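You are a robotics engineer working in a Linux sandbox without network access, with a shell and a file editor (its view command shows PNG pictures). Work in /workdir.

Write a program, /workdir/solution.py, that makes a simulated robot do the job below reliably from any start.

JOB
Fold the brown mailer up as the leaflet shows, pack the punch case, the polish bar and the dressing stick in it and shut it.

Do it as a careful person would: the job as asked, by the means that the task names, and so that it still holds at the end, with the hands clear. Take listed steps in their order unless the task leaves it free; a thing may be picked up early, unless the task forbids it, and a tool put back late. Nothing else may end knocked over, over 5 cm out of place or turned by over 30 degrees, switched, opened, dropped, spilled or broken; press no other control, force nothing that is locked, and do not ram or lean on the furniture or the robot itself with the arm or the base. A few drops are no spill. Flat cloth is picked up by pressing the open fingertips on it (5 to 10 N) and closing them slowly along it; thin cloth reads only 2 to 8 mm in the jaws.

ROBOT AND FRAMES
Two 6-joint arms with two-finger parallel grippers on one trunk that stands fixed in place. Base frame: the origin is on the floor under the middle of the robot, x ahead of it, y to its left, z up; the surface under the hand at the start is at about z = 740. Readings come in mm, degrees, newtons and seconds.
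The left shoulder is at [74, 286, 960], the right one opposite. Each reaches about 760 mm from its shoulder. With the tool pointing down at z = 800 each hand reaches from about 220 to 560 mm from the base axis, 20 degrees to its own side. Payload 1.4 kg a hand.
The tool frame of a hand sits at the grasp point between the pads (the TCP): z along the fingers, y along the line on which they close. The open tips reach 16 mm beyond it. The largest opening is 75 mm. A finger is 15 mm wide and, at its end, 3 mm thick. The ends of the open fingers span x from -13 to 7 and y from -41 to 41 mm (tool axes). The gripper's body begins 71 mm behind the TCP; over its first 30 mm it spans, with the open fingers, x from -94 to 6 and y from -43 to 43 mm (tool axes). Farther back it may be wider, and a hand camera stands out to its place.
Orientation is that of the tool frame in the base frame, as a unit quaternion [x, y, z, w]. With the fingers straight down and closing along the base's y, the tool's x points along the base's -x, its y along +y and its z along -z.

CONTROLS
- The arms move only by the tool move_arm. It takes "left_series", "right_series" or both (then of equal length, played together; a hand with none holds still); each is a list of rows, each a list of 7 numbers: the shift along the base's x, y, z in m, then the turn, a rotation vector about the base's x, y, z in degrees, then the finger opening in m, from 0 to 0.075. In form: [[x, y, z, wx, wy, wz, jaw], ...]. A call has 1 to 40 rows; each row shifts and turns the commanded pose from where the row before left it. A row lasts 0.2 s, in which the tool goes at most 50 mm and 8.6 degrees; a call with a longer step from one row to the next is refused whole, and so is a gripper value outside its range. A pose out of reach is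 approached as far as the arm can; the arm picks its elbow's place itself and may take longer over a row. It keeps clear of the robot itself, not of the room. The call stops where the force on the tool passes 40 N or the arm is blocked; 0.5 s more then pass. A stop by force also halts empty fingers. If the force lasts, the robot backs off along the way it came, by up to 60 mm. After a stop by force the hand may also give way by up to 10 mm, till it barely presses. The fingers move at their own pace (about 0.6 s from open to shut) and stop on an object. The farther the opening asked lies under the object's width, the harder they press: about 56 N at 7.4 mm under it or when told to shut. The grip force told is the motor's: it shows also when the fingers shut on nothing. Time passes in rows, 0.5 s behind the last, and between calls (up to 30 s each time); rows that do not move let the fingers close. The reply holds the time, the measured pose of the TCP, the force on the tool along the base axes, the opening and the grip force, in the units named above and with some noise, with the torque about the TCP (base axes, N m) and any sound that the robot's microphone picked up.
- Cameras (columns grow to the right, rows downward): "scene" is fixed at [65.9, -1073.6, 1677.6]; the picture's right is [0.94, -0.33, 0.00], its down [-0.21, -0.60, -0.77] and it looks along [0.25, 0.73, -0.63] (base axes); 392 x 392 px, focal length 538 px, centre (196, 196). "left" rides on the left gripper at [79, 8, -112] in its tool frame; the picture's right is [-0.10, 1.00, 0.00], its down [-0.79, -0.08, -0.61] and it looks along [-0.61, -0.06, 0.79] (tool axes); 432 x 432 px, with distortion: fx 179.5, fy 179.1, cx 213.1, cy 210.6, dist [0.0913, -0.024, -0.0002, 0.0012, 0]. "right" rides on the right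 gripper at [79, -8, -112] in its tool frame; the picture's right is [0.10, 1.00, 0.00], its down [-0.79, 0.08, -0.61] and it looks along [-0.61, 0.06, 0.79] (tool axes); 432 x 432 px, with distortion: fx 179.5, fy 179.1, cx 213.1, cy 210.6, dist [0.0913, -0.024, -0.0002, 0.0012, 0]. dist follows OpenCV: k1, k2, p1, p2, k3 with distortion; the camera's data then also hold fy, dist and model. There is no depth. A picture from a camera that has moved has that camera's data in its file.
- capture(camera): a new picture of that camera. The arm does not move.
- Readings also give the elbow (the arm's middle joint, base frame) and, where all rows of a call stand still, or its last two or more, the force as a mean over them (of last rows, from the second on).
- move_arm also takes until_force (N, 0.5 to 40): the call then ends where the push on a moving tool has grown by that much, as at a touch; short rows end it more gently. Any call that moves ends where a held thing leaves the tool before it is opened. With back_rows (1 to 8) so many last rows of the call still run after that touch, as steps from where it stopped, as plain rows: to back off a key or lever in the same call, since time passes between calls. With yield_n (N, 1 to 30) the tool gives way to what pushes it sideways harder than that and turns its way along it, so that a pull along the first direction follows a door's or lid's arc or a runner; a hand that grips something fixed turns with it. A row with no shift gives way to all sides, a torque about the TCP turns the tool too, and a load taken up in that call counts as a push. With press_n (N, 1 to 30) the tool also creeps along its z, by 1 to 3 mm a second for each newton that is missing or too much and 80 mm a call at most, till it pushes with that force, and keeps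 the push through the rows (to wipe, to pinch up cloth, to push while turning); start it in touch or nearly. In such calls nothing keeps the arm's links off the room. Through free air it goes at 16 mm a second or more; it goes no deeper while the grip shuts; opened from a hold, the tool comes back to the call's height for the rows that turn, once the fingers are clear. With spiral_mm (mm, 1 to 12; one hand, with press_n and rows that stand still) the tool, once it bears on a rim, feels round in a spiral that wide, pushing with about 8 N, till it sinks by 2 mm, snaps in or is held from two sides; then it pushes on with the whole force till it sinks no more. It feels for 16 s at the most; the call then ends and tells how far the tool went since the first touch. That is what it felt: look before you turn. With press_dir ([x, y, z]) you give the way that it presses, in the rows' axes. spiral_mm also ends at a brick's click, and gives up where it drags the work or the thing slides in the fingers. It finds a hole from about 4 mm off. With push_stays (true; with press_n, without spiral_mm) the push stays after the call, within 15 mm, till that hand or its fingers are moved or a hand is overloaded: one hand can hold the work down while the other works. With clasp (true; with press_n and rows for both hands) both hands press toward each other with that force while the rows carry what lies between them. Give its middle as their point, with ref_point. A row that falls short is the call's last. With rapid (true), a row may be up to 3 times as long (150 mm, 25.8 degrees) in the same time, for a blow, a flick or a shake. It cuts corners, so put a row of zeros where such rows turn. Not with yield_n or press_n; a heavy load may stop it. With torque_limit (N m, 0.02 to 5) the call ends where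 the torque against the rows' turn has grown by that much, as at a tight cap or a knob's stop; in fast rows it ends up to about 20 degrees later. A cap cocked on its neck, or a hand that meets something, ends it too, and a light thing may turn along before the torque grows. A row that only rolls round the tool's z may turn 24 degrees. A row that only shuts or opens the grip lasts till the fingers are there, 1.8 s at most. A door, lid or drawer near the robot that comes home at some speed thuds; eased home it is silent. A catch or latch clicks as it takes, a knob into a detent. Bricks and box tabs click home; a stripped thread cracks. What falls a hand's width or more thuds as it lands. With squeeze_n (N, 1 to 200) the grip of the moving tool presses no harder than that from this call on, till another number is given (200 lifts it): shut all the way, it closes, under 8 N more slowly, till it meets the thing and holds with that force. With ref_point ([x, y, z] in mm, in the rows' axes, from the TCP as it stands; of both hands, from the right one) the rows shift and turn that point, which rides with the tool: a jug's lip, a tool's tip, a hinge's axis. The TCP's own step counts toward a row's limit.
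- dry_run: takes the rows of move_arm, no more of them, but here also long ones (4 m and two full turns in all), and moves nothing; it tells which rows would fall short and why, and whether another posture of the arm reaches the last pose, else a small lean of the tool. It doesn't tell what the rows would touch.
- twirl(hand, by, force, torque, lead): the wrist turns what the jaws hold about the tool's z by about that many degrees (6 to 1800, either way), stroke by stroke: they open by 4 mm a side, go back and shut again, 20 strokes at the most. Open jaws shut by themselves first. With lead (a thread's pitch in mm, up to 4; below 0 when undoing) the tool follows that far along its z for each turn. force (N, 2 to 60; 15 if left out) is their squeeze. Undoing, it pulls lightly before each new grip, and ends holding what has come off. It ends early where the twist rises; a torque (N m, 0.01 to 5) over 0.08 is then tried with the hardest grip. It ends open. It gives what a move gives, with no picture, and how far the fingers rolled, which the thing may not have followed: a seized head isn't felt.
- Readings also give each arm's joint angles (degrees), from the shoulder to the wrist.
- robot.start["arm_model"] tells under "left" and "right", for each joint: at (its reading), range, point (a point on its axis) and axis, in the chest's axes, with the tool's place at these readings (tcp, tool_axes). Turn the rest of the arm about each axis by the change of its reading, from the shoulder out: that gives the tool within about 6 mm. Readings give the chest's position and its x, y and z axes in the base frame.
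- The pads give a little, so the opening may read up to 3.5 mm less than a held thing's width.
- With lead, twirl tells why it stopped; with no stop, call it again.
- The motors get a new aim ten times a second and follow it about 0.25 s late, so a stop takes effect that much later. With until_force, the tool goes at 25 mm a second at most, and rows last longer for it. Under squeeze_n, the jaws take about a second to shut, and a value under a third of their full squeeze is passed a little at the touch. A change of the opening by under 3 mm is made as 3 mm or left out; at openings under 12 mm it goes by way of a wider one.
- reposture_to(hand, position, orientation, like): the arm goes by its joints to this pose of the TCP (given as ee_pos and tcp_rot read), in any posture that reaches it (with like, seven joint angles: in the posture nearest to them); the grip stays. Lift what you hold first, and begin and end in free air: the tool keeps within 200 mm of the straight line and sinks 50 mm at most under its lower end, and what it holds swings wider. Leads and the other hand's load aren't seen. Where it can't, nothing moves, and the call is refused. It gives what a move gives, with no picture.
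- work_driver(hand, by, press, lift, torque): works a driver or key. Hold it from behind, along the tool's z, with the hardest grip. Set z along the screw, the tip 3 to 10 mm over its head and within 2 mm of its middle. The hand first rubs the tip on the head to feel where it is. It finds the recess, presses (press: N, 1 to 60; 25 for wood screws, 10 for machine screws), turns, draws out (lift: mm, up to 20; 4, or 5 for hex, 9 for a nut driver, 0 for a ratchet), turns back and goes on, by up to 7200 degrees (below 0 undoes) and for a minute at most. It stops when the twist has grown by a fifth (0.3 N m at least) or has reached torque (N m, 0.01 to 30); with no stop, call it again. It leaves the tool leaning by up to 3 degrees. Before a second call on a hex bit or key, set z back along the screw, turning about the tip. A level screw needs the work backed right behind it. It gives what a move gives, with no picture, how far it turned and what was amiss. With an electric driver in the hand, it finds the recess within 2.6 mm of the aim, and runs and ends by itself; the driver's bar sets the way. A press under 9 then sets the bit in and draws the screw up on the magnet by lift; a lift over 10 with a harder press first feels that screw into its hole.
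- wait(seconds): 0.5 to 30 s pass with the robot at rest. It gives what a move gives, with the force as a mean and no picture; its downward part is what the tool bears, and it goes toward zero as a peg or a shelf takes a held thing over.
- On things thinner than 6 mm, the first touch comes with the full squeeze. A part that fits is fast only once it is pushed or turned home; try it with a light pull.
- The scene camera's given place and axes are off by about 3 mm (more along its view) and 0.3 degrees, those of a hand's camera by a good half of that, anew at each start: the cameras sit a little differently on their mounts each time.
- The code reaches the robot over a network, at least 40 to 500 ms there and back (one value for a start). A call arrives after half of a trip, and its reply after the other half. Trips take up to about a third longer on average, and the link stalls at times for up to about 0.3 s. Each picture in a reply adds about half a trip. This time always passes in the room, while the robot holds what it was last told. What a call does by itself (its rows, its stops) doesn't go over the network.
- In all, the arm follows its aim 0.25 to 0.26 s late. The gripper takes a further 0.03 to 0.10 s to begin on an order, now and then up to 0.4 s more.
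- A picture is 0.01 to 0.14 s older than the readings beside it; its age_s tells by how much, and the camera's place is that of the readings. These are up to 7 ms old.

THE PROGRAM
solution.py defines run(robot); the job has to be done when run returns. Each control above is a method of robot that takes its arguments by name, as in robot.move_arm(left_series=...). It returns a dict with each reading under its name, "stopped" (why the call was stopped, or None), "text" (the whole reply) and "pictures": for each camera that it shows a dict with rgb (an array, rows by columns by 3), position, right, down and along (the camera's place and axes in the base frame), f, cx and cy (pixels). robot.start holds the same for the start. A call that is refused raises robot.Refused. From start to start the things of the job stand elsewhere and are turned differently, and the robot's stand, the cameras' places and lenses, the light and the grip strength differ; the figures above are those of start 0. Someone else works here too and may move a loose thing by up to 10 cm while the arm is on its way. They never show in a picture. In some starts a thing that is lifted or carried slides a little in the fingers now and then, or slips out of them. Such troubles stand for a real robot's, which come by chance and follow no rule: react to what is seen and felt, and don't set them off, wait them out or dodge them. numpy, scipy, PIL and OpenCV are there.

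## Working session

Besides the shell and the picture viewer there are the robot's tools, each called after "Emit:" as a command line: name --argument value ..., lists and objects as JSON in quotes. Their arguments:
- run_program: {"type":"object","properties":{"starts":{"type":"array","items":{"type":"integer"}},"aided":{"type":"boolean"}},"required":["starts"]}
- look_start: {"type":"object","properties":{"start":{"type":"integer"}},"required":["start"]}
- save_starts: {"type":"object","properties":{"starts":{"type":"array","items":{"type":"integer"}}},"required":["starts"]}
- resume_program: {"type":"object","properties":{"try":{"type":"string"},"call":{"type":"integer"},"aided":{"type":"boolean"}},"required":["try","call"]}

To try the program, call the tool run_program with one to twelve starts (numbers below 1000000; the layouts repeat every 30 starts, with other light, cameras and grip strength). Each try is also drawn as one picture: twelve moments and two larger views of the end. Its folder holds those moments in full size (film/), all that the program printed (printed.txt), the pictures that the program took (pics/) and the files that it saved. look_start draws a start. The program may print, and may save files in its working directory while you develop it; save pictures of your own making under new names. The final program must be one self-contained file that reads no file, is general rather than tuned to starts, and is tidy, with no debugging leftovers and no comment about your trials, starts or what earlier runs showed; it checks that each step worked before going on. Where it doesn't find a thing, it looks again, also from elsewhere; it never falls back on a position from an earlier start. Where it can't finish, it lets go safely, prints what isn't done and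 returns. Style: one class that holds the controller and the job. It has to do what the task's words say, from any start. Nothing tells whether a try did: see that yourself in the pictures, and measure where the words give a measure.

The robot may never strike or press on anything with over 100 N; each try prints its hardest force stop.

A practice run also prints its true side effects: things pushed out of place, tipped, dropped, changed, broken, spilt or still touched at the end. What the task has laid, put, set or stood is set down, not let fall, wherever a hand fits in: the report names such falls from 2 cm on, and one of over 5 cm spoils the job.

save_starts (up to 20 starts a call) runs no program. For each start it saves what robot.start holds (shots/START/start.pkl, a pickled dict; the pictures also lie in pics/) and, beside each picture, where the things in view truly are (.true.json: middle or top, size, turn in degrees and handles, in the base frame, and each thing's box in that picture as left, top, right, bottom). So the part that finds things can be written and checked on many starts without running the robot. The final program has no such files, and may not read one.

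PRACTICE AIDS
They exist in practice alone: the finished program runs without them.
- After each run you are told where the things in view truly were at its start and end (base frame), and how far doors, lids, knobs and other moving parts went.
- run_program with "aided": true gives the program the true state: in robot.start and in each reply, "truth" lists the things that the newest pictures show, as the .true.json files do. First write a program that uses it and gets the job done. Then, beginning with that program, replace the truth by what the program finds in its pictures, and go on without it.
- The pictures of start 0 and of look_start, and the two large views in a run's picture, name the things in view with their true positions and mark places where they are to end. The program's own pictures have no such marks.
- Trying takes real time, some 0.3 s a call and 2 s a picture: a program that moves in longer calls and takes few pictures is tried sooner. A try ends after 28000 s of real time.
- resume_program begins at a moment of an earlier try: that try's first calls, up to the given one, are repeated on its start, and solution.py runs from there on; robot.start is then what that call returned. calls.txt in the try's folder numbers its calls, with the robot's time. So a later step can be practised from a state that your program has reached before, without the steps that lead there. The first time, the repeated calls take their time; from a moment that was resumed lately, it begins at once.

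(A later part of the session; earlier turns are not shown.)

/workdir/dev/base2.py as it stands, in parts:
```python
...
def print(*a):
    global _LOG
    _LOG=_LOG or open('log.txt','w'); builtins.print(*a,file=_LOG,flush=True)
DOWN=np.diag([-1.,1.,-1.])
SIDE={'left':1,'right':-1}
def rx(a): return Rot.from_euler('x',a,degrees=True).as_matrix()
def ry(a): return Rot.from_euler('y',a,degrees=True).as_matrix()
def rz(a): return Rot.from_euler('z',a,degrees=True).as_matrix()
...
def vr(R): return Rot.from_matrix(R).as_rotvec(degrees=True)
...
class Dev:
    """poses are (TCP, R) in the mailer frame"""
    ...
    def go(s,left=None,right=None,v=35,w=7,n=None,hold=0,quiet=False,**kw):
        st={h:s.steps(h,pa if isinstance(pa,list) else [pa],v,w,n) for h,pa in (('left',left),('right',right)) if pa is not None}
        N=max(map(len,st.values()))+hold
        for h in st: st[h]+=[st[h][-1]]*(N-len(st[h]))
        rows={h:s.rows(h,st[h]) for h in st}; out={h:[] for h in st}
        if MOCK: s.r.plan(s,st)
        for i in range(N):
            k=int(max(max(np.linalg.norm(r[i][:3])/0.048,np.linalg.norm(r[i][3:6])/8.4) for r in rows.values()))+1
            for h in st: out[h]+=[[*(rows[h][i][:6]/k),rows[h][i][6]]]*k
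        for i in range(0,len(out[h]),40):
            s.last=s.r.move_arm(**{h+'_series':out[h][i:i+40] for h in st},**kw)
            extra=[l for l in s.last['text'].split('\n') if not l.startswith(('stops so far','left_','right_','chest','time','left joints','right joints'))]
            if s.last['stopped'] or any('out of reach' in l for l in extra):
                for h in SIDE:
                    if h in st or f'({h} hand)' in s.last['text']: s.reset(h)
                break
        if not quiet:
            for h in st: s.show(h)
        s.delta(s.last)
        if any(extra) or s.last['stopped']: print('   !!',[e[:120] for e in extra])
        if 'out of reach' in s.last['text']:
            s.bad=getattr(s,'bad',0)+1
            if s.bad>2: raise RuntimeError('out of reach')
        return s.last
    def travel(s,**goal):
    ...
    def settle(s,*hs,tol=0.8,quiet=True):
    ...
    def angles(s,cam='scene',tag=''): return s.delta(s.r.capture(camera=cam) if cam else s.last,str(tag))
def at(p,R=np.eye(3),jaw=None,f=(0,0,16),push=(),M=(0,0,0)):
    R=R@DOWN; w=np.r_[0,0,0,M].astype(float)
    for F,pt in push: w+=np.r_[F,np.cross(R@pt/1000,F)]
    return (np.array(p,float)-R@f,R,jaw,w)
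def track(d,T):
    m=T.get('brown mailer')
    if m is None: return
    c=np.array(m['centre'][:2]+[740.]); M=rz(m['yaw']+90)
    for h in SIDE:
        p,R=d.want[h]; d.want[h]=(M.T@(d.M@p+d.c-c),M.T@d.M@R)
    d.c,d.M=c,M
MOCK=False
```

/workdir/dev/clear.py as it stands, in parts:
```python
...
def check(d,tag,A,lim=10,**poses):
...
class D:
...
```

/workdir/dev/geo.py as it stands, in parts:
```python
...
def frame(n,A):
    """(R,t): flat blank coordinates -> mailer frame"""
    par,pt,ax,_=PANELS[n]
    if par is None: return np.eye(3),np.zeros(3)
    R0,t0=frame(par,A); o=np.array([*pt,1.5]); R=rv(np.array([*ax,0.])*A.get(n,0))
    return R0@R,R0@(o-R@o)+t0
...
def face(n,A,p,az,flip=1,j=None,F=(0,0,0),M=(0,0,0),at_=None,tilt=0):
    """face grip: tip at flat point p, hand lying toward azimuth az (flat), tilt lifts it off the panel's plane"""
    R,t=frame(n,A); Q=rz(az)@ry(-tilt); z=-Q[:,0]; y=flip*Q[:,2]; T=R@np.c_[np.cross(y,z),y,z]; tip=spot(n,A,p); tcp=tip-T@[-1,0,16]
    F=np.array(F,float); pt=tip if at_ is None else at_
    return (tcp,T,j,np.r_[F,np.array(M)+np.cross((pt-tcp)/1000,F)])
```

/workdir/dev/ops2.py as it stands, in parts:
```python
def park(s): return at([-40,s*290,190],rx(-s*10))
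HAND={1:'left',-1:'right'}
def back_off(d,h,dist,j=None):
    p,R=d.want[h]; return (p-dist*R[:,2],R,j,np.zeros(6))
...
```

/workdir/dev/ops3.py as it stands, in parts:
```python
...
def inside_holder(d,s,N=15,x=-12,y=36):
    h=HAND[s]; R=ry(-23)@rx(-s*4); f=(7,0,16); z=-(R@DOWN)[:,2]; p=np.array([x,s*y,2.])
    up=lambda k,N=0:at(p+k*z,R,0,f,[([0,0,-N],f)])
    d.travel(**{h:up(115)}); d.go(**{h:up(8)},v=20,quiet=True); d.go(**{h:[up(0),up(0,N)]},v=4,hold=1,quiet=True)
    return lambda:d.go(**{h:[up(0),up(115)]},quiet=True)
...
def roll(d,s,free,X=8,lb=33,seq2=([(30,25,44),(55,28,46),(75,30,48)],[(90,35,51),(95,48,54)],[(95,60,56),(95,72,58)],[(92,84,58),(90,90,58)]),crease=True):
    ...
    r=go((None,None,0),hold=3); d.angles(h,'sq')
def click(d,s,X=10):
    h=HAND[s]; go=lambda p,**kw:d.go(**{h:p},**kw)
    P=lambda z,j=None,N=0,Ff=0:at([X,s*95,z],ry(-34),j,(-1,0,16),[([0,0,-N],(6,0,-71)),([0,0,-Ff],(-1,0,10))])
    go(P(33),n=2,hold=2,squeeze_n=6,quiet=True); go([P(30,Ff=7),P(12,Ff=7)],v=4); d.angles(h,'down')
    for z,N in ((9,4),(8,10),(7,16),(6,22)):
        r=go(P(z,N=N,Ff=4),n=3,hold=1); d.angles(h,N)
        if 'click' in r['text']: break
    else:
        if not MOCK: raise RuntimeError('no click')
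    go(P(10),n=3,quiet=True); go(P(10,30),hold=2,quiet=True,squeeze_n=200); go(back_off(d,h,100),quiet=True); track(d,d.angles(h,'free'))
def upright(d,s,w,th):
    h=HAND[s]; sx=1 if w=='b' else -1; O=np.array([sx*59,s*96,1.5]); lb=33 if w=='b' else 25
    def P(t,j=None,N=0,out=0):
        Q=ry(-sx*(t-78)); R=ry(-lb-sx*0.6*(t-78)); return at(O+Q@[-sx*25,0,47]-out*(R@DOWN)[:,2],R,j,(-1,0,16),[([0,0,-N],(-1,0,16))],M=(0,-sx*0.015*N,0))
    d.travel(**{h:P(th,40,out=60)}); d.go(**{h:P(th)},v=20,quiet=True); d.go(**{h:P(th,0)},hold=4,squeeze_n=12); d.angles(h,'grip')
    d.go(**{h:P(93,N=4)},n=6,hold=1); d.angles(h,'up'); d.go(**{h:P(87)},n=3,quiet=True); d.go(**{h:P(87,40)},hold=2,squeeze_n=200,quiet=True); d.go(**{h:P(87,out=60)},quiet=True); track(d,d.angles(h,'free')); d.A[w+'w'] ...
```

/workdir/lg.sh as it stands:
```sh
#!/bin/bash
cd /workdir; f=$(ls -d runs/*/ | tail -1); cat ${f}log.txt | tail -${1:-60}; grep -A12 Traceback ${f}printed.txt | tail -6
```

```bash
cd /workdir && cat > dev/ops4.py <<'E'
def pack(d,h,t,x,z,lb):
    s=SIDE[h]; p=d.M.T@(np.array([*t['centre'][:2],740.])-d.c); a=t['yaw']-vr(d.M)[2]; w=t['size'][1]; f=(-1,0,16)
    v=np.array(t['centre'][:2])-[60,300*s]; az=np.degrees(np.arctan2(v[1],v[0]))-vr(d.M)[2]; a=(a+s*45+90)%180-90-s*45
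    lean=np.degrees(np.arcsin(max(0,np.hypot(*v)-515)/256)); R=rz(az)@ry(-lean)@rz(a-az)
    G=lambda k,j=None,l=0:at(p+[0,0,k]-[np.cos(np.radians(az))*l,np.sin(np.radians(az))*l,0],R,j,f)
    z0=3+0.5*(w+20)*abs((R@DOWN)[2,1])
    d.travel(**{h:G(70,w+24,10)}); d.go(**{h:G(25)},quiet=True); d.settle(h,quiet=None); d.go(**{h:G(z0)},v=12,hold=1); d.go(**{h:G(z0,0)},hold=5,squeeze_n=20); d.go(**{h:G(110,l=30)},v=25,hold=2)
    Q=ry(-lb)@rx(-s*12)@rz(-s*90); zax=(Q@DOWN)[:,2]
    P=lambda k,j=None:at(np.array([x,0,z+z0+w/2*np.sin(np.radians(lb))])-k*zax,Q,j,f)
    Q=ry(-lb)@rz(-s*90)@ry(0); zax=(Q@DOWN)[:,2]
    d.travel(**{h:[at([-40,s*160,120],Q,None,f),P(115-z)]}); d.go(**{h:P(12)},v=25,quiet=True); d.settle(h,quiet=None); d.go(**{h:P(-1)},v=5,hold=2); d.go(**{h:P(-1,w+10)},hold=4,squeeze_n=200); d.go(**{h:P(110-z)},v=25,quiet=True)
    T=d.angles(h,'packed'); track(d,T); print([(n,d.M.T@(np.array(u['centre'])-d.c),u['yaw'],u['tilt']) for n,u in T.items() if n in ITEMS])
ITEMS={'punch case':{'centre':[620,321],'yaw':93,'size':[125,42]},'polish bar':{'centre':[563,-230],'yaw':148,'size':[110,36]},'dressing stick':{'centre':[361,-318],'yaw':-5,'size':[100,25]}}
TRAY={'fw':89,'bw':89,'lfe':90,'rfe':90,'lbe':90,'rbe':90,**{k+n:90 for k in 'lr' for n in('ow','wt','iw')}}
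E
cat > dev/e41.py <<'E'
def run(robot):
    d=Dev(robot,c=(380,5),yaw=0); track(d,d.angles()); d.A=dict(TRAY)
    if not MOCK:
        d.go(left=(d.want['left'][0]+[8,0,4],None,30),hold=3,squeeze_n=200); d.go(left=back_off(d,'left',100)); track(d,d.angles('left','free'))
    d.travel(left=park(1)); track(d,d.angles())
    pack(d,'left',ITEMS['punch case'],12,3,13); d.travel(left=[at([-40,160,140],ry(-13)@rz(-60)),park(1)])
    pack(d,'right',ITEMS['polish bar'],12,20,11); d.travel(right=at([-40,-160,140],ry(-13)@rz(60)))
    pack(d,'right',ITEMS['dressing stick'],12,37,9); d.travel(right=[at([-40,-160,140],ry(-13)@rz(60)),park(-1)]); d.angles()
E
./mk.sh dev/base2.py dev/geo.py dev/ops.py dev/ops2.py dev/ops3.py dev/ops4.py dev/e41.py; python3 dev/mock.py
```

```text
line [402, 393, 112] {'l finger/lwing': 0, 'l rack/tuck': 3}
line [402, 393] {'l rack/row': 6, 'l rack/rwt': 3, 'l rack/riw': 5}
line [402, 393] {'l rack/row': 5, 'l rack/rwt': 2, 'l rack/riw': 4}Traceback (most recent call last):
  File "/workdir/dev/mock.py", line 41, in <module>
    g['run'](Mock())
    ~~~~~~~~^^^^^^^^
  File "<string>", line 403, in run
  File "<string>", line 389, in pack
  File "<string>", line 109, in travel
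TypeError: unsupported operand type(s) for -: 'NoneType' and 'float'
```

```bash
cd /workdir && python3 - <<'E'
s=open('dev/ops4.py').read()
s=s.replace("w=t['size'][1]; f=(-1,0,16)","w=t['size'][1]; f=(-15,0,16)").replace("G(70,w+24,10)","G(70,w+24,40)").replace("G(110,l=30)","G(110,l=70)").replace("d.go(**{h:G(110,l=70)},v=25,hold=2)","d.go(**{h:[G(z0+15),G(110,l=70)]},v=25,hold=2)")
s=s.replace("at([-40,s*160,120],Q,None,f)","at([-50,s*160,120],ry(-lb)@rz(-s*70),None,f)")
open('dev/ops4.py','w').write(s)
E
./mk.sh dev/base2.py dev/geo.py dev/ops.py dev/ops2.py dev/ops3.py dev/ops4.py dev/e41.py; python3 dev/mock.py
```

```text
line [403, 393] {'r arm/tuck': 6}
line [403, 393] {'r arm/tuck': 6}
line [404, 393] {'r arm/tuck': 2}
line [404, 393] {'r arm/tuck': 0}
line [404, 393] {'r arm/tuck': 0}
line [404, 393] {'r arm/tuck': 4}
```

```bash
cd /workdir && sed -i 's/12,20,11)/12,20,13)/; s/12,37,9)/12,37,13)/' dev/e41.py && ./mk.sh dev/base2.py dev/geo.py dev/ops.py dev/ops2.py dev/ops3.py dev/ops4.py dev/e41.py; python3 dev/mock.py
```

```text
(no output)
```

Emit:
resume_program --try "061_start27" --call 324 --aided true

```text
start 27: the program crashed; ended at 618 s after 45 calls; force stops 2, the hardest at 46 N; side effects: parcel flap is still touched; picture: runs/062_start27/film.png
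truly, at the start (base frame, mm): brown mailer middle [372.0, 45.0, 741.0], turned -89.0 degrees; punch case middle [620.0, 321.0, 748.0], turned 93.0 degrees; brown mailer inside top [376.0, 45.0, 743.0], turned -89.0 degrees; polish bar middle [560.0, -230.0, 748.0], turned 149.0 degrees; dressing stick middle [361.0, -315.0, 748.0], turned -6.0 degrees; brown mailer right inner wall middle [376.0, -169.0, 741.0], turned to 0.0 degrees (shut 90.0, open 0.0); brown mailer right wall top middle [375.0, -130.0, 741.0], turned to 0.0 degrees (shut 90.0, open 0.0); brown mailer right outer wall middle [375.0, -90.0, 741.0], turned to -0.0 degrees (shut 90.0, open 0.0); brown mailer left front ear middle [276.0, 165.0, 741.0], turned to -0.0 degrees (shut 90.0, open 0.0); brown mailer left outer wall middle [370.0, 180.0, 741.0], turned to -0.0 degrees (shut 90.0, open 0.0); brown mailer right back ear middle [469.0, -75.0, 741.0], turned to 0.0 degrees (shut 90.0, open 0.0); brown mailer front wall middle [277.0, 43.0, 741.0], turned to -0.0 degrees (shut 90.0, open 0.0); brown mailer right front ear middle [280.0, -78.0, 741.0], turned to -0.0 degrees (shut 90.0, open 0.0); brown mailer left wall top middle [370.0, 220.0, 741.0], turned to 0.0 degrees (shut 90.0, open 0.0); brown mailer left inner wall middle [369.0, 259.0, 741.0], turned to 0.0 degrees (shut 90.0, open 0.0); brown mailer left back ear middle [465.0, 168.0, 741.0], turned to 0.0 degrees (shut 90.0, open 0.0)
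truly, at the end (base frame, mm): brown mailer middle [403.0, 383.0, 792.0], turned -126.0 degrees; punch case middle [644.0, 321.0, 748.0], turned 87.0 degrees; polish bar middle [349.0, 59.0, 748.0], turned -95.0 degrees; dressing stick middle [361.0, -318.0, 748.0], turned -5.0 degrees; brown mailer left wall top middle [429.0, 419.0, 903.0], turned to 93.5 degrees (shut 90.0, open 0.0); brown mailer lid middle [407.0, 297.0, 904.0], turned to 3.6 degrees (shut 90.0, open 0.0); brown mailer front wall middle [344.0, 403.0, 823.0], turned to 89.5 degrees (shut 90.0, open 0.0); brown mailer tuck flap middle [374.0, 264.0, 981.0], turned to 1.3 degrees (shut 90.0, open 0.0); brown mailer left lid wing middle [465.0, 377.0, 962.0], turned to -0.5 degrees (shut 90.0, open 0.0); brown mailer left front ear middle [414.0, 454.0, 871.0], turned to 89.5 degrees (shut 90.0, open 0.0); brown mailer left inner wall middle [438.0, 431.0, 870.0], turned to 85.9 degrees (shut 90.0, open 0.0); brown mailer left outer wall middle [442.0, 436.0, 874.0], turned to 89.6 degrees (shut 90.0, open 0.0); brown mailer back wall middle [440.0, 333.0, 823.0], turned to 90.8 degrees (shut 90.0, open 0.0); brown mailer right wall top middle [333.0, 286.0, 806.0], turned to 80.5 degrees (shut 90.0, open 0.0); brown mailer right lid wing middle [350.0, 218.0, 845.0], turned to -0.7 degrees (shut 90.0, open 0.0); brown mailer right inner wall middle [346.0, 303.0, 778.0], turned to 98.8 degrees (shut 90.0, open 0.0)
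truly, parts that move: brown mailer right inner wall turns from 90 (shut) to 0 (open) degrees: 0 at the start, 0 to 113.4 on the way, 98.8 at the end; brown mailer right wall top turns from 90 (shut) to 0 (open) degrees: 0 at the start, -1.5 to 82.5 on the way, 80.5 at the end; brown mailer right outer wall turns from 90 (shut) to 0 (open) degrees: -0 at the start, -0.1 to 90.3 on the way, 89.7 at the end; brown mailer left front ear turns from 90 (shut) to 0 (open) degrees: -0 at the start, -0 to 90 on the way, 89.5 at the end; brown mailer left outer wall turns from 90 (shut) to 0 (open) degrees: -0 at the start, -0.1 to 90.3 on the way, 89.6 at the end; brown mailer right back ear turns from 90 (shut) to 0 (open) degrees: 0 at the start, 0 to 92.8 on the way, 89.5 at the end; brown mailer front wall turns from 90 (shut) to 0 (open) degrees: -0 at the start, -0 to 89.5 on the way, 89.5 at the end; brown mailer right front ear turns from 90 (shut) to 0 (open) degrees: -0 at the start, -0 to 90 on the way, 89.5 at the end
Traceback (most recent call last):
  File "solution.py", line 403, in run
    pack(d,'right',ITEMS['polish bar'],12,20,13); d.travel(right=at([-40,-160,140],ry(-13)@rz(60)))
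                                                  ~~~~~~~~^^^^^^^^^^^^^^^^^^^^^^^^^^^^^^^^^^^^^^^^^
  File "solution.py", line 109, in travel
    n=int(max(abs(q1-q0).max()/7,np.linalg.norm(fk(h,q0)[0]-fk(h,q1)[0])/35))+1
                  ~~^~~
TypeError: unsupported operand type(s) for -: 'NoneType' and 'float'
```

```bash
cd /workdir && ./lg.sh 60 | cut -c1-190 | head -50
```

```text
   > 534  bw=89.0 fw=89.0 lbe=90.0 lfe=90.0 liw=89.0 low=90.3 lwt=91.3 rfe=89.5 riw=98.4 m=[378, 10, 741, 0, 0]
t536.9 l tip[ 5.  93.4  8. ] err[-8.1 -3.2 -5.5] [-0.   1.3 -1.2] F[-5.3, -0.1, 21.5] jaw 30.3 
   > 537  liw=85.4 lwt=94.9 m=[379, 10, 750, 0, 5]
t538.4 l tip[-67.7 116.4  61.3] err[-27.2  21.2 -36.8] [ 3.7  6.  -0.3] F[3.2, -3.7, -0.6] jaw 30.3 
   > 538  m=[357, 31, 741, 7, 0]
   > 538 free 
   > 541  rwt=80.9 m=[342, 85, 741, -7, 0]
   > 547  rbe=89.5 row=89.7
   !! ['stopped in row 7 (left hand): the arm was blocked (hand on something outside); the commanded pose is now the measured on']
t555.3 l tip[ 13.9 256.6  23.4] err[0. 0. 0.] [0. 0. 0.] F[-0.2, -0.5, 3.2] jaw 66.3 
   !! ['stopped in row 4 (left hand): the force on the tool passed its limit at 46 N (the readings are from after the stop); the']
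t556.5 l tip[ 16.4 257.6  22.7] err[0. 0. 0.] [0. 0. 0.] F[1.0, 0.1, 0.3] jaw 63.2 
   !! ['stopped in row 2 (left hand): the force on the tool passed its limit at 40 N (the readings are from after the stop); the']
t561.0 l tip[170.3 269.6 108. ] err[-5.  -2.1 -1.9] [-0.3  0.9 -0. ] F[-1.7, 0.5, -0.6] jaw 0.0 
t573.4 l tip[13.4 15.8 15.7] err[1.2 0.8 0.5] [ 0.1 -0.   0. ] F[-1.3, 1.1, 0.4] jaw 0.0 
t575.5 l tip[14.6 15.3 15.2] err[ 2.3  0.3 -0.1] [ 0.  -0.3  0. ] F[-0.1, -1.1, 0.3] jaw 52.0 
   > 577 packed 
[('punch case', array([269.9, 271.9,   8. ]), 87.0, 0), ('polish bar', array([ 256.6, -284.8,    8. ]), 148.0, 0), ('dressing stick', array([  66.9, -396.8,    8. ]), -5.0, 0)]
t592.6 r tip[ 244.5 -278.4    4.7] err[1.4 0.1 1.7] [-0.1 -0.1 -0.2] F[-5.5, -0.7, 0.5] jaw 60.2 
t596.3 r tip[ 243.4 -279.2   -0.4] err[ 0.5 -0.6 -3.4] [-0.3  0.5 -0.2] F[-4.7, -1.0, 0.5] jaw 35.7 
t598.8 r tip[ 177.2 -298.   110. ] err[ 2.  -1.3 -0. ] [-0.4  0.5 -0. ] F[4.0, 0.7, 0.0] jaw 35.7 
   > 605  l=2.9 rlw=1.6 m=[346, 262, 741, -43, 0]
   > 606  l=16.1 rlw=11.6 m=[389, 317, 768, -34, 16]
   > 608  m=[388, 317, 772, -34, 18]
   > 609  bw=91.0 l=3.7 m=[403, 383, 792, -36, 31]
t613.8 r tip[  9.6 -43.1   2.4] err[ -2.3 -26.5 -23.7] [-5.7  1.  -0.3] F[1.4, 7.5, 7.2] jaw 35.7 
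t615.9 r tip[ 14.1 -42.9   3.7] err[  1.8 -26.2 -22.5] [-5.9 -0.3 -0.1] F[-1.7, 3.6, 6.8] jaw 45.9 
   > 618 packed rlw=-0.7
[('punch case', array([231.4,  91.5,   8. ]), 87.0, 0), ('polish bar', array([ 146.8, -293.9,    8. ]), -95.0, 0), ('dressing stick', array([ 378.1, -591.8,    8. ]), -5.0, 0)]
    pack(d,'right',ITEMS['polish bar'],12,20,13); d.travel(right=at([-40,-160,140],ry(-13)@rz(60)))
                                                  ~~~~~~~~^^^^^^^^^^^^^^^^^^^^^^^^^^^^^^^^^^^^^^^^^
  File "solution.py", line 109, in travel
    n=int(max(abs(q1-q0).max()/7,np.linalg.norm(fk(h,q0)[0]-fk(h,q1)[0])/35))+1
                  ~~^~~
TypeError: unsupported operand type(s) for -: 'NoneType' and 'float'
```

View /workdir/runs/062_start27/film.png

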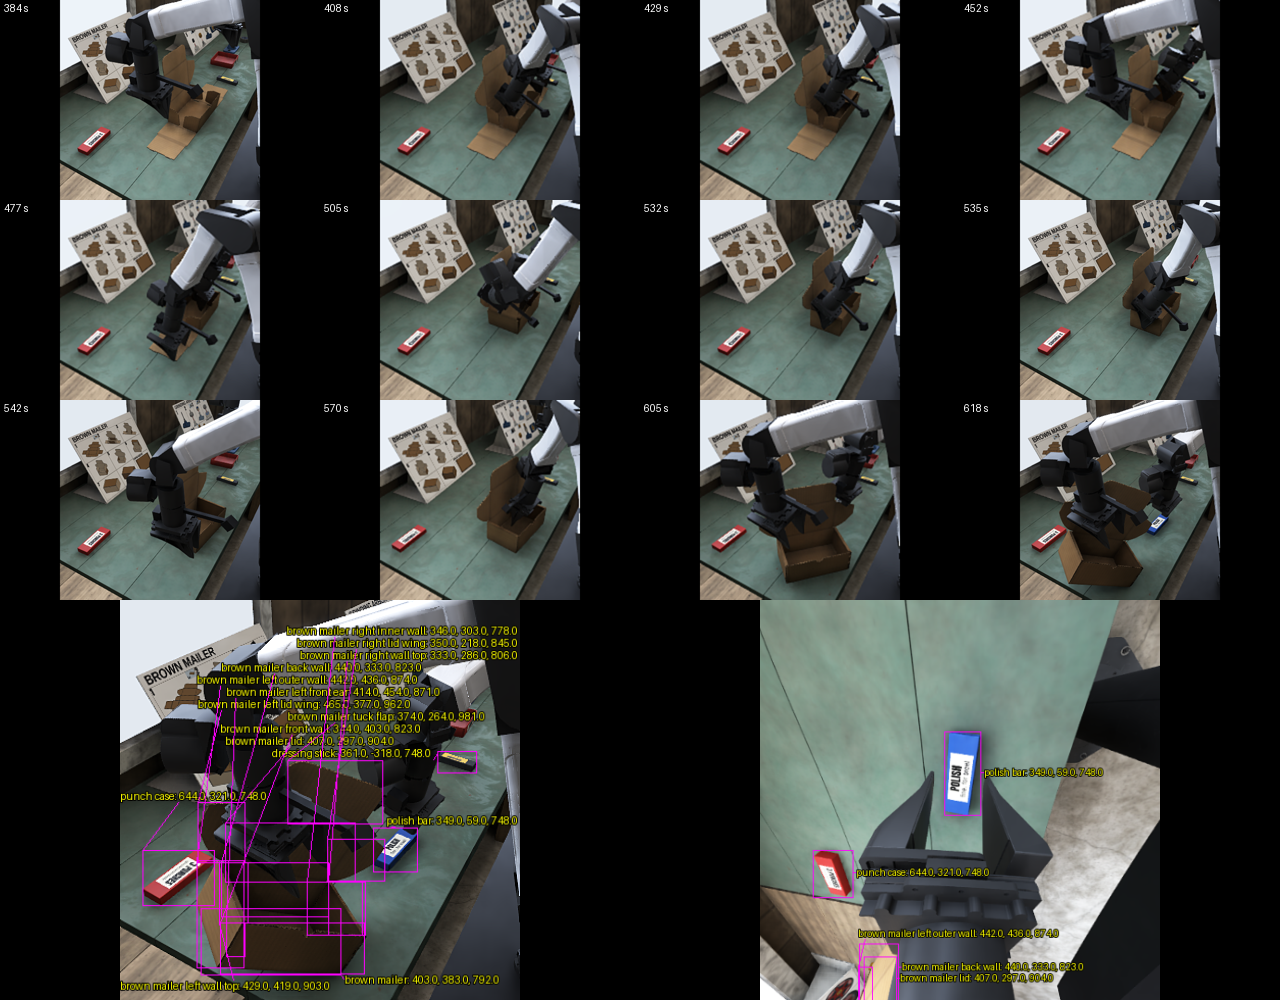

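```bash
cd /workdir && python3 - <<'E'
s=open('dev/ops3.py').read()
a=s.index('def click'); b=s.index('def upright')
s=s[:a]+'''def click(d,s,X=10):
    h=HAND[s]; heard=[]
    def go(p,**kw): r=d.go(**{h:p},**kw); heard.append('click' in r['text'])
    P=lambda z,j=None,N=0,Ff=0:at([X,s*95,z],ry(-34),j,(-1,0,16),[([0,0,-N],(6,0,-71)),([0,0,-Ff],(-1,0,10))])
    go(P(18),n=2,hold=2,squeeze_n=6,quiet=True); go(P(13,N=3,Ff=3),n=3); d.angles(h,'down')
    for z,N in ((10,9),(8,15),(7,20),(6,25)):
        done=any(heard); go(P(z,N=N,Ff=3),n=3,hold=1); d.angles(h,N)
        if done: break
    if not MOCK and not any(heard): raise RuntimeError('no click')
    go(P(10,N=3),n=3,quiet=True); go(P(10,30,N=3),hold=2,quiet=True,squeeze_n=200); go(back_off(d,h,100),quiet=True); track(d,d.angles(h,'free'))
'''+s[b:]
open('dev/ops3.py','w').write(s)
s=open('dev/base2.py').read()
s=s.replace("        if any(extra) or s.last['stopped']: print(","        if s.last['stopped'] and 'left the tool' not in s.last['text']: print(extra); raise RuntimeError('stopped')\n        if any(extra) or s.last['stopped']: print(")
open('dev/base2.py','w').write(s)
E
cat > dev/e41.py <<'E'
def run(robot):
    d=Dev(robot,c=(386,4),yaw=0); track(d,d.angles()); d.A={'fw':87,'bw':87,'lfe':85,'rfe':90,'lbe':85,'rbe':90,'row':90,'rwt':90,'riw':90}
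    s=1; free=inside_holder(d,-s,N=10,x=-12,y=38)
    def off(): free(); d.travel(**{HAND[-s]:park(-s)})
    roll(d,s,off); click(d,s); d.A=dict(TRAY)
    d.travel(left=park(1)); track(d,d.angles())
    pack(d,'left',ITEMS['punch case'],12,3,13); d.travel(left=[at([-40,160,140],ry(-13)@rz(-60)),park(1)])
    pack(d,'right',ITEMS['polish bar'],12,20,13); d.travel(right=at([-40,-160,140],ry(-13)@rz(60)))
    pack(d,'right',ITEMS['dressing stick'],12,37,13); d.travel(right=[at([-40,-160,140],ry(-13)@rz(60)),park(-1)]); d.angles()
E
./mk.sh dev/base2.py dev/geo.py dev/ops.py dev/ops2.py dev/ops3.py dev/ops4.py dev/e41.py; python3 dev/mock.py; awk '$2>460 && $2<475' runs/061_start27/calls.txt
```

```text
line [400, 325] {'r rack/rwt': 5, 'r rack/riw': 5}
line [402, 348, 198, 193] {'l arm/lwing': 5}
line [402, 350, 344] {'l arm/lwing': 5}
line [402, 366, 401, 326] {'r rack/rwt': 5, 'r rack/riw': 5}
line [402, 372, 370] {'l rack/low': 6, 'l rack/lwt': 5, 'l rack/liw': 6}
line [402, 374, 370] {'l rack/lfe': 6, 'l rack/low': 3, 'l rack/lwt': 2, 'l rack/liw': 3}
line [402, 374, 370] {'l rack/lfe': 4, 'l rack/low': 1, 'l rack/lwt': 0, 'l rack/liw': 1}
line [402, 374, 370] {'l rack/lfe': 3, 'l rack/low': 0, 'l rack/lwt': 0, 'l rack/liw': 0}
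line [402, 374, 370] {'l rack/lfe': 2, 'l rack/low': 0, 'l rack/lwt': 0, 'l rack/liw': 0}
line [402, 377, 370] {'l rack/lfe': 4, 'l rack/low': 1, 'l rack/lwt': 0, 'l rack/liw': 1}
line [402, 377, 370] {'l rack/lfe': 6, 'l rack/low': 3, 'l rack/lwt': 2, 'l rack/liw': 3}
line [402, 377, 370] {'l cam/robot': 3}
279 460.5 s move_arm
280 462.0 s move_arm
281 462.4 s capture
282 465.1 s move_arm
283 465.5 s capture
284 468.1 s move_arm
285 470.2 s move_arm
286 472.1 s move_arm
287 473.8 s move_arm
```

Emit:
resume_program --try "061_start27" --call 283 --aided true

```text
start 27: the program ran to its end; ended at 646 s after 97 calls; force stops 0; side effects: none; picture: runs/063_start27/film.png
truly, at the start (base frame, mm): brown mailer middle [372.0, 45.0, 741.0], turned -89.0 degrees; punch case middle [620.0, 321.0, 748.0], turned 93.0 degrees; brown mailer inside top [376.0, 45.0, 743.0], turned -89.0 degrees; polish bar middle [560.0, -230.0, 748.0], turned 149.0 degrees; dressing stick middle [361.0, -315.0, 748.0], turned -6.0 degrees; brown mailer right inner wall middle [376.0, -169.0, 741.0], turned to 0.0 degrees (shut 90.0, open 0.0); brown mailer right wall top middle [375.0, -130.0, 741.0], turned to 0.0 degrees (shut 90.0, open 0.0); brown mailer right outer wall middle [375.0, -90.0, 741.0], turned to -0.0 degrees (shut 90.0, open 0.0); brown mailer left front ear middle [276.0, 165.0, 741.0], turned to -0.0 degrees (shut 90.0, open 0.0); brown mailer left outer wall middle [370.0, 180.0, 741.0], turned to -0.0 degrees (shut 90.0, open 0.0); brown mailer right back ear middle [469.0, -75.0, 741.0], turned to 0.0 degrees (shut 90.0, open 0.0); brown mailer front wall middle [277.0, 43.0, 741.0], turned to -0.0 degrees (shut 90.0, open 0.0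); brown mailer right front ear middle [280.0, -78.0, 741.0], turned to -0.0 degrees (shut 90.0, open 0.0); brown mailer left wall top middle [370.0, 220.0, 741.0], turned to 0.0 degrees (shut 90.0, open 0.0); brown mailer left inner wall middle [369.0, 259.0, 741.0], turned to 0.0 degrees (shut 90.0, open 0.0); brown mailer left back ear middle [465.0, 168.0, 741.0], turned to 0.0 degrees (shut 90.0, open 0.0)
truly, at the end (base frame, mm): brown mailer middle [385.0, 6.0, 741.0], turned -89.0 degrees; punch case middle [683.0, 249.0, 748.0], turned 94.0 degrees; brown mailer inside top [389.0, 6.0, 743.0], turned -89.0 degrees; polish bar middle [396.0, 9.0, 751.0], turned -89.0 degrees; dressing stick middle [395.0, 6.0, 768.0], turned 91.0 degrees; brown mailer left lid wing middle [445.0, 122.0, 872.0], turned to -1.4 degrees (shut 90.0, open 0.0); brown mailer right lid wing middle [450.0, -106.0, 872.0], turned to -0.1 degrees (shut 90.0, open 0.0); brown mailer left wall top middle [383.0, 102.0, 815.0], turned to 82.4 degrees (shut 90.0, open 0.0); brown mailer right wall top middle [388.0, -89.0, 815.0], turned to 80.8 degrees (shut 90.0, open 0.0); brown mailer left outer wall middle [383.0, 105.0, 778.0], turned to 89.7 degrees (shut 90.0, open 0.0); brown mailer right outer wall middle [388.0, -92.0, 778.0], turned to 89.7 degrees (shut 90.0, open 0.0); brown mailer left inner wall middle [383.0, 98.0, 779.0], turned to 97.0 degrees (shut 90.0, open 0.0); brown mailer right inner wall middle [387.0, -85.0, 780.0], turned to 98.6 degrees (shut 90.0, open 0.0); brown mailer left back ear middle [416.0, 102.0, 777.0], turned to 89.5 degrees (shut 90.0, open 0.0); brown mailer tuck flap middle [450.0, 8.0, 962.0], turned to -0.3 degrees (shut 90.0, open 0.0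); brown mailer lid middle [447.0, 8.0, 872.0], turned to -0.5 degrees (shut 90.0, open 0.0)
truly, parts that move: brown mailer right inner wall turns from 90 (shut) to 0 (open) degrees: 0 at the start, 0 to 113.4 on the way, 98.6 at the end; brown mailer right wall top turns from 90 (shut) to 0 (open) degrees: 0 at the start, -1.5 to 82.5 on the way, 80.8 at the end; brown mailer right outer wall turns from 90 (shut) to 0 (open) degrees: -0 at the start, -0.1 to 90.3 on the way, 89.7 at the end; brown mailer left front ear turns from 90 (shut) to 0 (open) degrees: -0 at the start, -0 to 89.6 on the way, 89.5 at the end; brown mailer left outer wall turns from 90 (shut) to 0 (open) degrees: -0 at the start, -0.1 to 90 on the way, 89.7 at the end; brown mailer right back ear turns from 90 (shut) to 0 (open) degrees: 0 at the start, 0 to 92.8 on the way, 89.5 at the end; brown mailer front wall turns from 90 (shut) to 0 (open) degrees: -0 at the start, -0 to 89.1 on the way, 89.1 at the end; brown mailer right front ear turns from 90 (shut) to 0 (open) degrees: -0 at the start, -0 to 90 on the way, 89.5 at the end
```

```bash
cd /workdir && ./lg.sh 100 | cut -c1-170 | tail -62
```

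```text
   > 466  lbe=80.9 lfe=84.8 rfe=89.5 riw=98.0 row=89.7 rwt=81.4 m=[386, 4, 741, 0, 0]
   > 469  bw=87.7 fw=87.6 rbe=89.5
t483.6 l tip[-39.9 217.8   7.1] err[-1.6 -0.3  1.4] [ 0.1  0.9 -0.2] F[-1.8, 2.1, 15.5] jaw 69.7 
   > 484  liw=8.9
t485.7 l tip[-40.1 211.   22. ] err[-1.7 -1.4  1.8] [-0.6  0.8  0.2] F[-2.2, 2.6, 13.8] jaw 69.4 
   > 486  liw=30.2 lwt=2.0
   > 486 31 
   > 488  liw=9.5 lwt=-1.0
   > 490 free 
   > 500  liw=20.3 low=79.0 lwt=7.6
   > 500 up 
   > 502  liw=17.9 low=83.2 lwt=5.7
t504.8 l tip[16.6 76.5 59.2] err[3.8 0.4 3.1] [-0.  -0.4 -0. ] F[1.0, 0.3, 0.4] jaw 63.2 
   > 505  lbe=89.6 lfe=89.6 liw=29.3 low=89.9 lwt=72.4
   > 505 (75, 30, 48) 
   > 510  liw=27.4 lwt=74.2
t512.0 l tip[14.5 76.7 38.8] err[ 3.1 -2.9  3.3] [-0.4  0.1 -0.4] F[-0.7, 3.0, 2.5] jaw 42.2 
   > 512  liw=42.4 lwt=98.1 m=[386, 1, 741, -1, 0]
   > 512 (95, 48, 54) 
t514.6 l tip[14.5 81.5 29. ] err[ 3.  -7.2  8. ] [-1.1 -0.8 -0.7] F[-2.1, -2.5, 7.9] jaw 24.1 
   > 515  liw=65.4 m=[385, -4, 741, -1, 0]
   > 515 (95, 72, 58) 
t517.4 l tip[18.5 81.7 30.9] err[0. 0. 0.] [0. 0. 0.] F[-0.2, -0.6, 0.5] jaw 8.5 
   > 517  liw=107.7 lwt=72.4 m=[389, -11, 745, -1, 2]
   !! ['stopped in row 6 (left hand): the held thing left the tool; the commanded pose is now the measured one']
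   > 517 (90, 90, 58) 
t519.6 l tip[18.5 81.7 30.8] err[ 0.   0.  -0.1] [0. 0. 0.] F[-0.6, -1.2, 0.0] jaw 8.5 
   > 520 sq 
   > 522  liw=99.9 lwt=80.3
   !! ['heard: click, click']
t523.7 l tip[18.9 84.9 20.7] err[ 9.1 -9.6  7.9] [-1.8 -2.5 -0.3] F[-0.9, -1.6, 8.4] jaw 9.5 
   > 524 down 
t525.9 l tip[17.4 86.  15. ] err[ 7.7 -8.7  5.2] [-1.5 -2.3 -0.1] F[-2.2, 1.5, 14.7] jaw 9.2 
   > 526  liw=98.1 lwt=82.3 m=[390, -8, 743, 0, 1]
   > 526 9 
   > 530  m=[390, -6, 755, 0, 8]
   > 531  m=[385, 6, 741, 1, 0]
   > 531 free 
t546.0 l tip[239.2 325.8   9.3] err[-0.8  0.   0.8] [-0.3 -0.1  0. ] F[0.5, 0.0, 0.4] jaw 66.3 
t552.4 l tip[236.5 325.6   3.8] err[-3.3 -0.2 -4.6] [-0.2  0.5  0.2] F[-3.6, 0.0, 0.0] jaw 0.0 
t554.9 l tip[170.2 321.5 111.3] err[ 0.3 -2.9  1.4] [-0.2  0.2 -0.1] F[2.3, 0.1, 0.1] jaw 0.0 
t562.3 l tip[12.7 14.9 16.6] err[ 0.4 -0.1  1.4] [ 0.2  0.  -0.2] F[-0.8, 0.5, 0.7] jaw 0.0 
t564.5 l tip[13.  14.4 16.3] err[ 0.8 -0.6  1.1] [-0.   0.1 -0.4] F[-0.7, 1.6, 0.2] jaw 52.0 
   > 566 packed 
[('punch case', array([302.2, 237.8,   8. ]), 94.0, 0), ('polish bar', array([ 173.9, -239.1,    8. ]), 148.0, 0), ('dressing stick', array([ -29.7, -323.5,    8. ]), -5.
t578.8 r tip[ 158.9 -231.6    0.1] err[-2.4 -0.7 -2.9] [0.1 0.2 0.1] F[1.3, 0.7, 0.1] jaw 60.5 
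t583.5 r tip[ 159.8 -231.2   -1. ] err[-1.4 -0.3 -4. ] [0.3 0.2 0.3] F[9.8, 1.0, 0.6] jaw 36.0 
t586.0 r tip[  76.6 -241.1  104.8] err[-14.9  -1.7  -5.2] [-0.2  0.7  0.4] F[11.1, 0.5, -1.4] jaw 35.7 
t601.2 r tip[ 11.2 -16.2  22.7] err[-0.9 -1.2 -3.4] [-0.2  0.2  0.2] F[0.4, 0.4, -0.3] jaw 35.7 
t603.1 r tip[ 12.1 -15.3  23. ] err[-0.1 -0.4 -3.1] [0.2 0.1 0.3] F[0.5, 1.2, 0.2] jaw 45.9 
   > 605 packed 
[('punch case', array([302.2, 237.8,   8. ]), 94.0, 0), ('polish bar', array([11.1,  2.8, 11. ]), -89.0, 0), ('dressing stick', array([ -29.7, -323.5,    8. ]), -5.0, 0)]
t618.3 r tip[ -46.5 -321.7    3.2] err[-1.9  0.2  0.2] [ 0.1  0.1 -0.2] F[0.3, 1.2, 0.7] jaw 49.0 
t622.0 r tip[ -47.1 -321.7    2.7] err[-2.5  0.2 -0.3] [0.1 0.2 0.1] F[-0.5, 0.0, 1.3] jaw 24.8 
t624.5 r tip[-118.2 -318.1  107.4] err[-3.8 -1.6 -2.6] [-0.   0.2  0.1] F[0.6, 1.0, -2.3] jaw 24.8 
t637.4 r tip[  9.  -16.2  39.5] err[-3.1 -1.2 -2.4] [-0.2  0.3 -0.1] F[-0.9, -0.7, -0.3] jaw 24.8 
t639.4 r tip[  9.2 -16.   39.6] err[-2.9 -1.  -2.3] [-0.2  0.3 -0.1] F[-1.3, -0.7, 0.0] jaw 34.7 
   > 641 packed 
[('punch case', array([302.2, 237.8,   8. ]), 94.0, 0), ('polish bar', array([11.1,  2.8, 11. ]), -89.0, 0), ('dressing stick', array([10. , -0.2, 28. ]), 91.0, 0)]
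```

```bash
cd /workdir && ls runs/063_start27/film; awk '$2>530 && $2<556' runs/063_start27/calls.txt | tr '\n' ';'; python3 - <<'E'
from PIL import Image
import glob
f=sorted(glob.glob('/workdir/runs/063_start27/film/*.png'))[-5:-1]
W=Image.new('RGB',(1600,400))
for i,n in enumerate(f): W.paste(Image.open(n).crop((120,0,520,400)),(400*i,0))
W.save('/workdir/v/a.png'); print(f)
E
```

```text
00_384s.png
01_408s.png
02_429s.png
03_465s.png
04_466s.png
05_494s.png
06_520s.png
07_535s.png
08_565s.png
09_629s.png
10_646s.png
11_646s.png
322 531.1 s move_arm;323 531.5 s capture;324 534.2 s move_arm;325 534.6 s capture;326 538.2 s move_arm;327 539.4 s move_arm;328 540.8 s move_arm;329 542.0 s move_arm;330 543.3 s move_arm;331 544.6 s move_arm;332 546.0 s move_arm;333 552.4 s move_arm;334 554.9 s move_arm;['/workdir/runs/063_start27/film/07_535s.png', '/workdir/runs/063_start27/film/08_565s.png', '/workdir/runs/063_start27/film/09_629s.png', '/workdir/runs/063_start27/film/10_646s.png']
```

View /workdir/v/a.png

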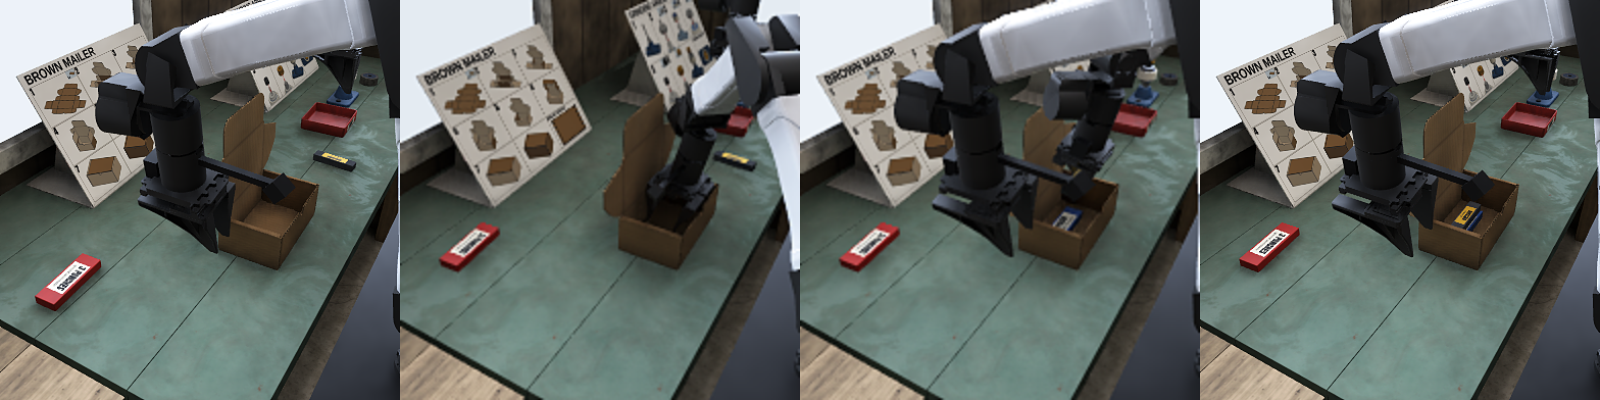

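```bash
cd /workdir && cat > v/tk.py <<'E'
exec(open('dev/base2.py').read()); exec(open('dev/geo.py').read()); exec(open('dev/clear.py').read()); exec(open('dev/ops4.py').read())
d=D(385,0,0)
for az in (40,55,70):
  for flip in (1,-1):
    for t,l in ((0,0),(50,0),(105,0),(105,25)):
        A=dict(TRAY,tuck=t,lid=l,lwing=90,rwing=90); po=face('tuck',A,(287,62),az,flip,20); check(d,f'az{az} f{flip} t{t} l{l}',{**A},lim=6,left=po)
E
python3 v/tk.py | cut -c1-170
```

```text
az40 f1 t0 l0 l m12 q[ 13  27  86  57  51 106]
az40 f1 t50 l0 l m15 q[ 18   1 140 -17  64 103]
az40 f1 t105 l0 l m-37 q[  20   51  153 -125   70   85] finger/lwing 0 arm/robot x=192
az40 f1 t105 l25 l m-72 q[  22   78  140 -160   68   75] finger/lwing 0 arm/table 3 arm/robot x=179
az40 f-1 t0 l0 l m24 q[ 21  29  71  64  53 -63]
az40 f-1 t50 l0 l m37 q[ 34  -6 138 -11  78 -68]
az40 f-1 t105 l0 l m-43 q[  40   56  154 -131   89  -99] finger/lwing 0 arm/robot x=147
az40 f-1 t105 l25 l m-71 q[  41   86  134 -159   85 -114] finger/fw 4 finger/lwing 0 rack/fw 0 rack/lfe 0 rack/low 0 rack/lwt 2 rack/liw 3 cyl/table 8 cyl/robot x=195 arm
az55 f1 t0 l0 l m12 q[  9  27  96  45  36 106]
az55 f1 t50 l0 l m17 q[ 12  11 138 -26  45 101]
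az55 f1 t105 l0 l m-26 q[  13   47  146 -114   48   86] finger/lwing 0
az55 f1 t105 l25 l m-61 q[  14   69  141 -149   47   78] finger/lwing 0
az55 f-1 t0 l0 l m36 q[ 16  24  84  50  38 -63]
az55 f-1 t50 l0 l m33 q[ 24  -4 142 -21  55 -71]
az55 f-1 t105 l0 l m-39 q[  28   53  155 -127   63  -97] finger/lwing 0 arm/robot x=167
az55 f-1 t105 l25 l m-69 q[  30   82  140 -157   61 -111] finger/fw 4 finger/lfe 6 finger/lwing 0 finger/low 4 finger/lwt 5 rack/low 6 arm/table -6 arm/robot x=157
az70 f1 t0 l0 l m7 q[  8  30 105  27  21 111]
az70 f1 t50 l0 l m15 q[  9  23 132 -36  27 103]
az70 f1 t105 l0 l m-14 q[   9   45  137 -102   29   85] finger/lwing 0
az70 f1 t105 l25 l m-46 q[  10   58  139 -134   29   77] finger/lwing 0
az70 f-1 t0 l0 l m21 q[ 12  22  97  32  23 -58]
az70 f-1 t50 l0 l m32 q[ 16   4 143 -33  34 -71]
az70 f-1 t105 l0 l m-30 q[  18   48  152 -118   38  -97] finger/lwing 0
az70 f-1 t105 l25 l m-60 q[  20   74  144 -148   37 -110] finger/lwing 0 arm/robot x=181
```

```bash
cd /workdir && python3 - <<'E'
s=open('dev/ops4.py').read()
s=s.replace("def pack(d,h,t,x,z,lb):\n    s=SIDE[h];","def pack(d,h,name,x,z,lb,again=True):\n    t=ITEMS[name]; s=SIDE[h];")
s=s.replace("d.travel(**{h:G(70,w+24,40)}); d.go","d.travel(**{h:G(70,w+24,40)}); u=d.angles(h).get(name,t)\n    if np.hypot(*(np.array(u['centre'][:2])-t['centre'][:2]))>4: ITEMS[name]=u; print('moved',u['centre']); return pack(d,h,name,x,z,lb)\n    d.go")
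s+='''def tuck_grip(d,s,t=0,l=0,j=None,out=0,m=0):
    az=55*s; o=out*np.array([np.cos(np.radians(az)),np.sin(np.radians(az))])
    return face('tuck',dict(d.A,tuck=t,lid=l),np.array([287,s*62])+o,az,-s,j,M=(0,-m,0))
def hold_tuck(d,s):
    h=HAND[s]; d.travel(**{h:tuck_grip(d,s,j=40,out=70)}); d.go(**{h:tuck_grip(d,s,out=15)},quiet=True); d.settle(h,quiet=None); d.go(**{h:tuck_grip(d,s)},v=10,quiet=True); d.go(**{h:tuck_grip(d,s,j=0)},hold=4,squeeze_n=200)
def drop_tuck(d,s,t=0,l=0):
    h=HAND[s]; d.go(**{h:tuck_grip(d,s,t,l,j=30)},hold=2,quiet=True); d.go(**{h:tuck_grip(d,s,t,l,out=70)},quiet=True)
def wing(d,s,top=162):
    h=HAND[s]; n=h[0]+'wing'
    def P(e,F=0,out=0):
        R=ry(-np.interp(e,[-15,30,90,162],[-8,3,18,42]))@rx(-s*45)@rz(s*65); T=R@DOWN
        Rp,t=frame(n,dict(d.A,**{n:e})); N=Rp[:,2]; tip=Rp@[198,s*(87.3+50),0]+t
        return at(tip-(8*abs(T[:,0]@N)+3*abs(T[:,1]@N))*N-out*T[:,2],R,0,(-1,0,16),[(F*N,(-1,0,16))])
    F=lambda e:0.0028*(0.4*max(e,0)+8)/0.05
    d.travel(**{h:P(-16,out=60)}); d.go(**{h:P(-16)},v=20,quiet=True); a=-16
    for b in (30,90,130,150,top):
        d.A[n]=b; d.go(**{h:[P(e,F(e)*(e>-5)) for e in np.linspace(a,b,7)[1:]]},hold=b==top); d.angles(h,b); a=b
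    d.A[n]=88
    d.go(**{h:[P(e,F(top)*max(0,(e-88)/(top-88))) for e in np.linspace(top,75,8)[1:]]},quiet=True); d.go(**{h:P(75,out=60)},quiet=True); track(d,d.angles(h,'free'))
'''
open('dev/ops4.py','w').write(s)
E
cat > dev/e42.py <<'E'
def run(robot):
    d=Dev(robot,c=(385,6),yaw=0); track(d,d.angles()); d.A=dict(TRAY)
    pack(d,'left','punch case',12,3,13); d.travel(left=[at([-40,160,140],ry(-13)@rz(-60)),park(1)])
    pack(d,'right','polish bar',12,20,13); d.travel(right=at([-40,-160,140],ry(-13)@rz(60)))
    pack(d,'right','dressing stick',12,37,13); d.travel(right=[at([-40,-160,140],ry(-13)@rz(60)),park(-1)]); track(d,d.angles())
    hold_tuck(d,1); wing(d,-1); d.travel(right=park(-1)); d.angles()
    hold_tuck(d,-1); drop_tuck(d,1); wing(d,1); d.travel(left=park(1)); d.angles()
E
./mk.sh dev/base2.py dev/geo.py dev/ops.py dev/ops2.py dev/ops3.py dev/ops4.py dev/e42.py; python3 dev/mock.py
```

```text
(no output)
```

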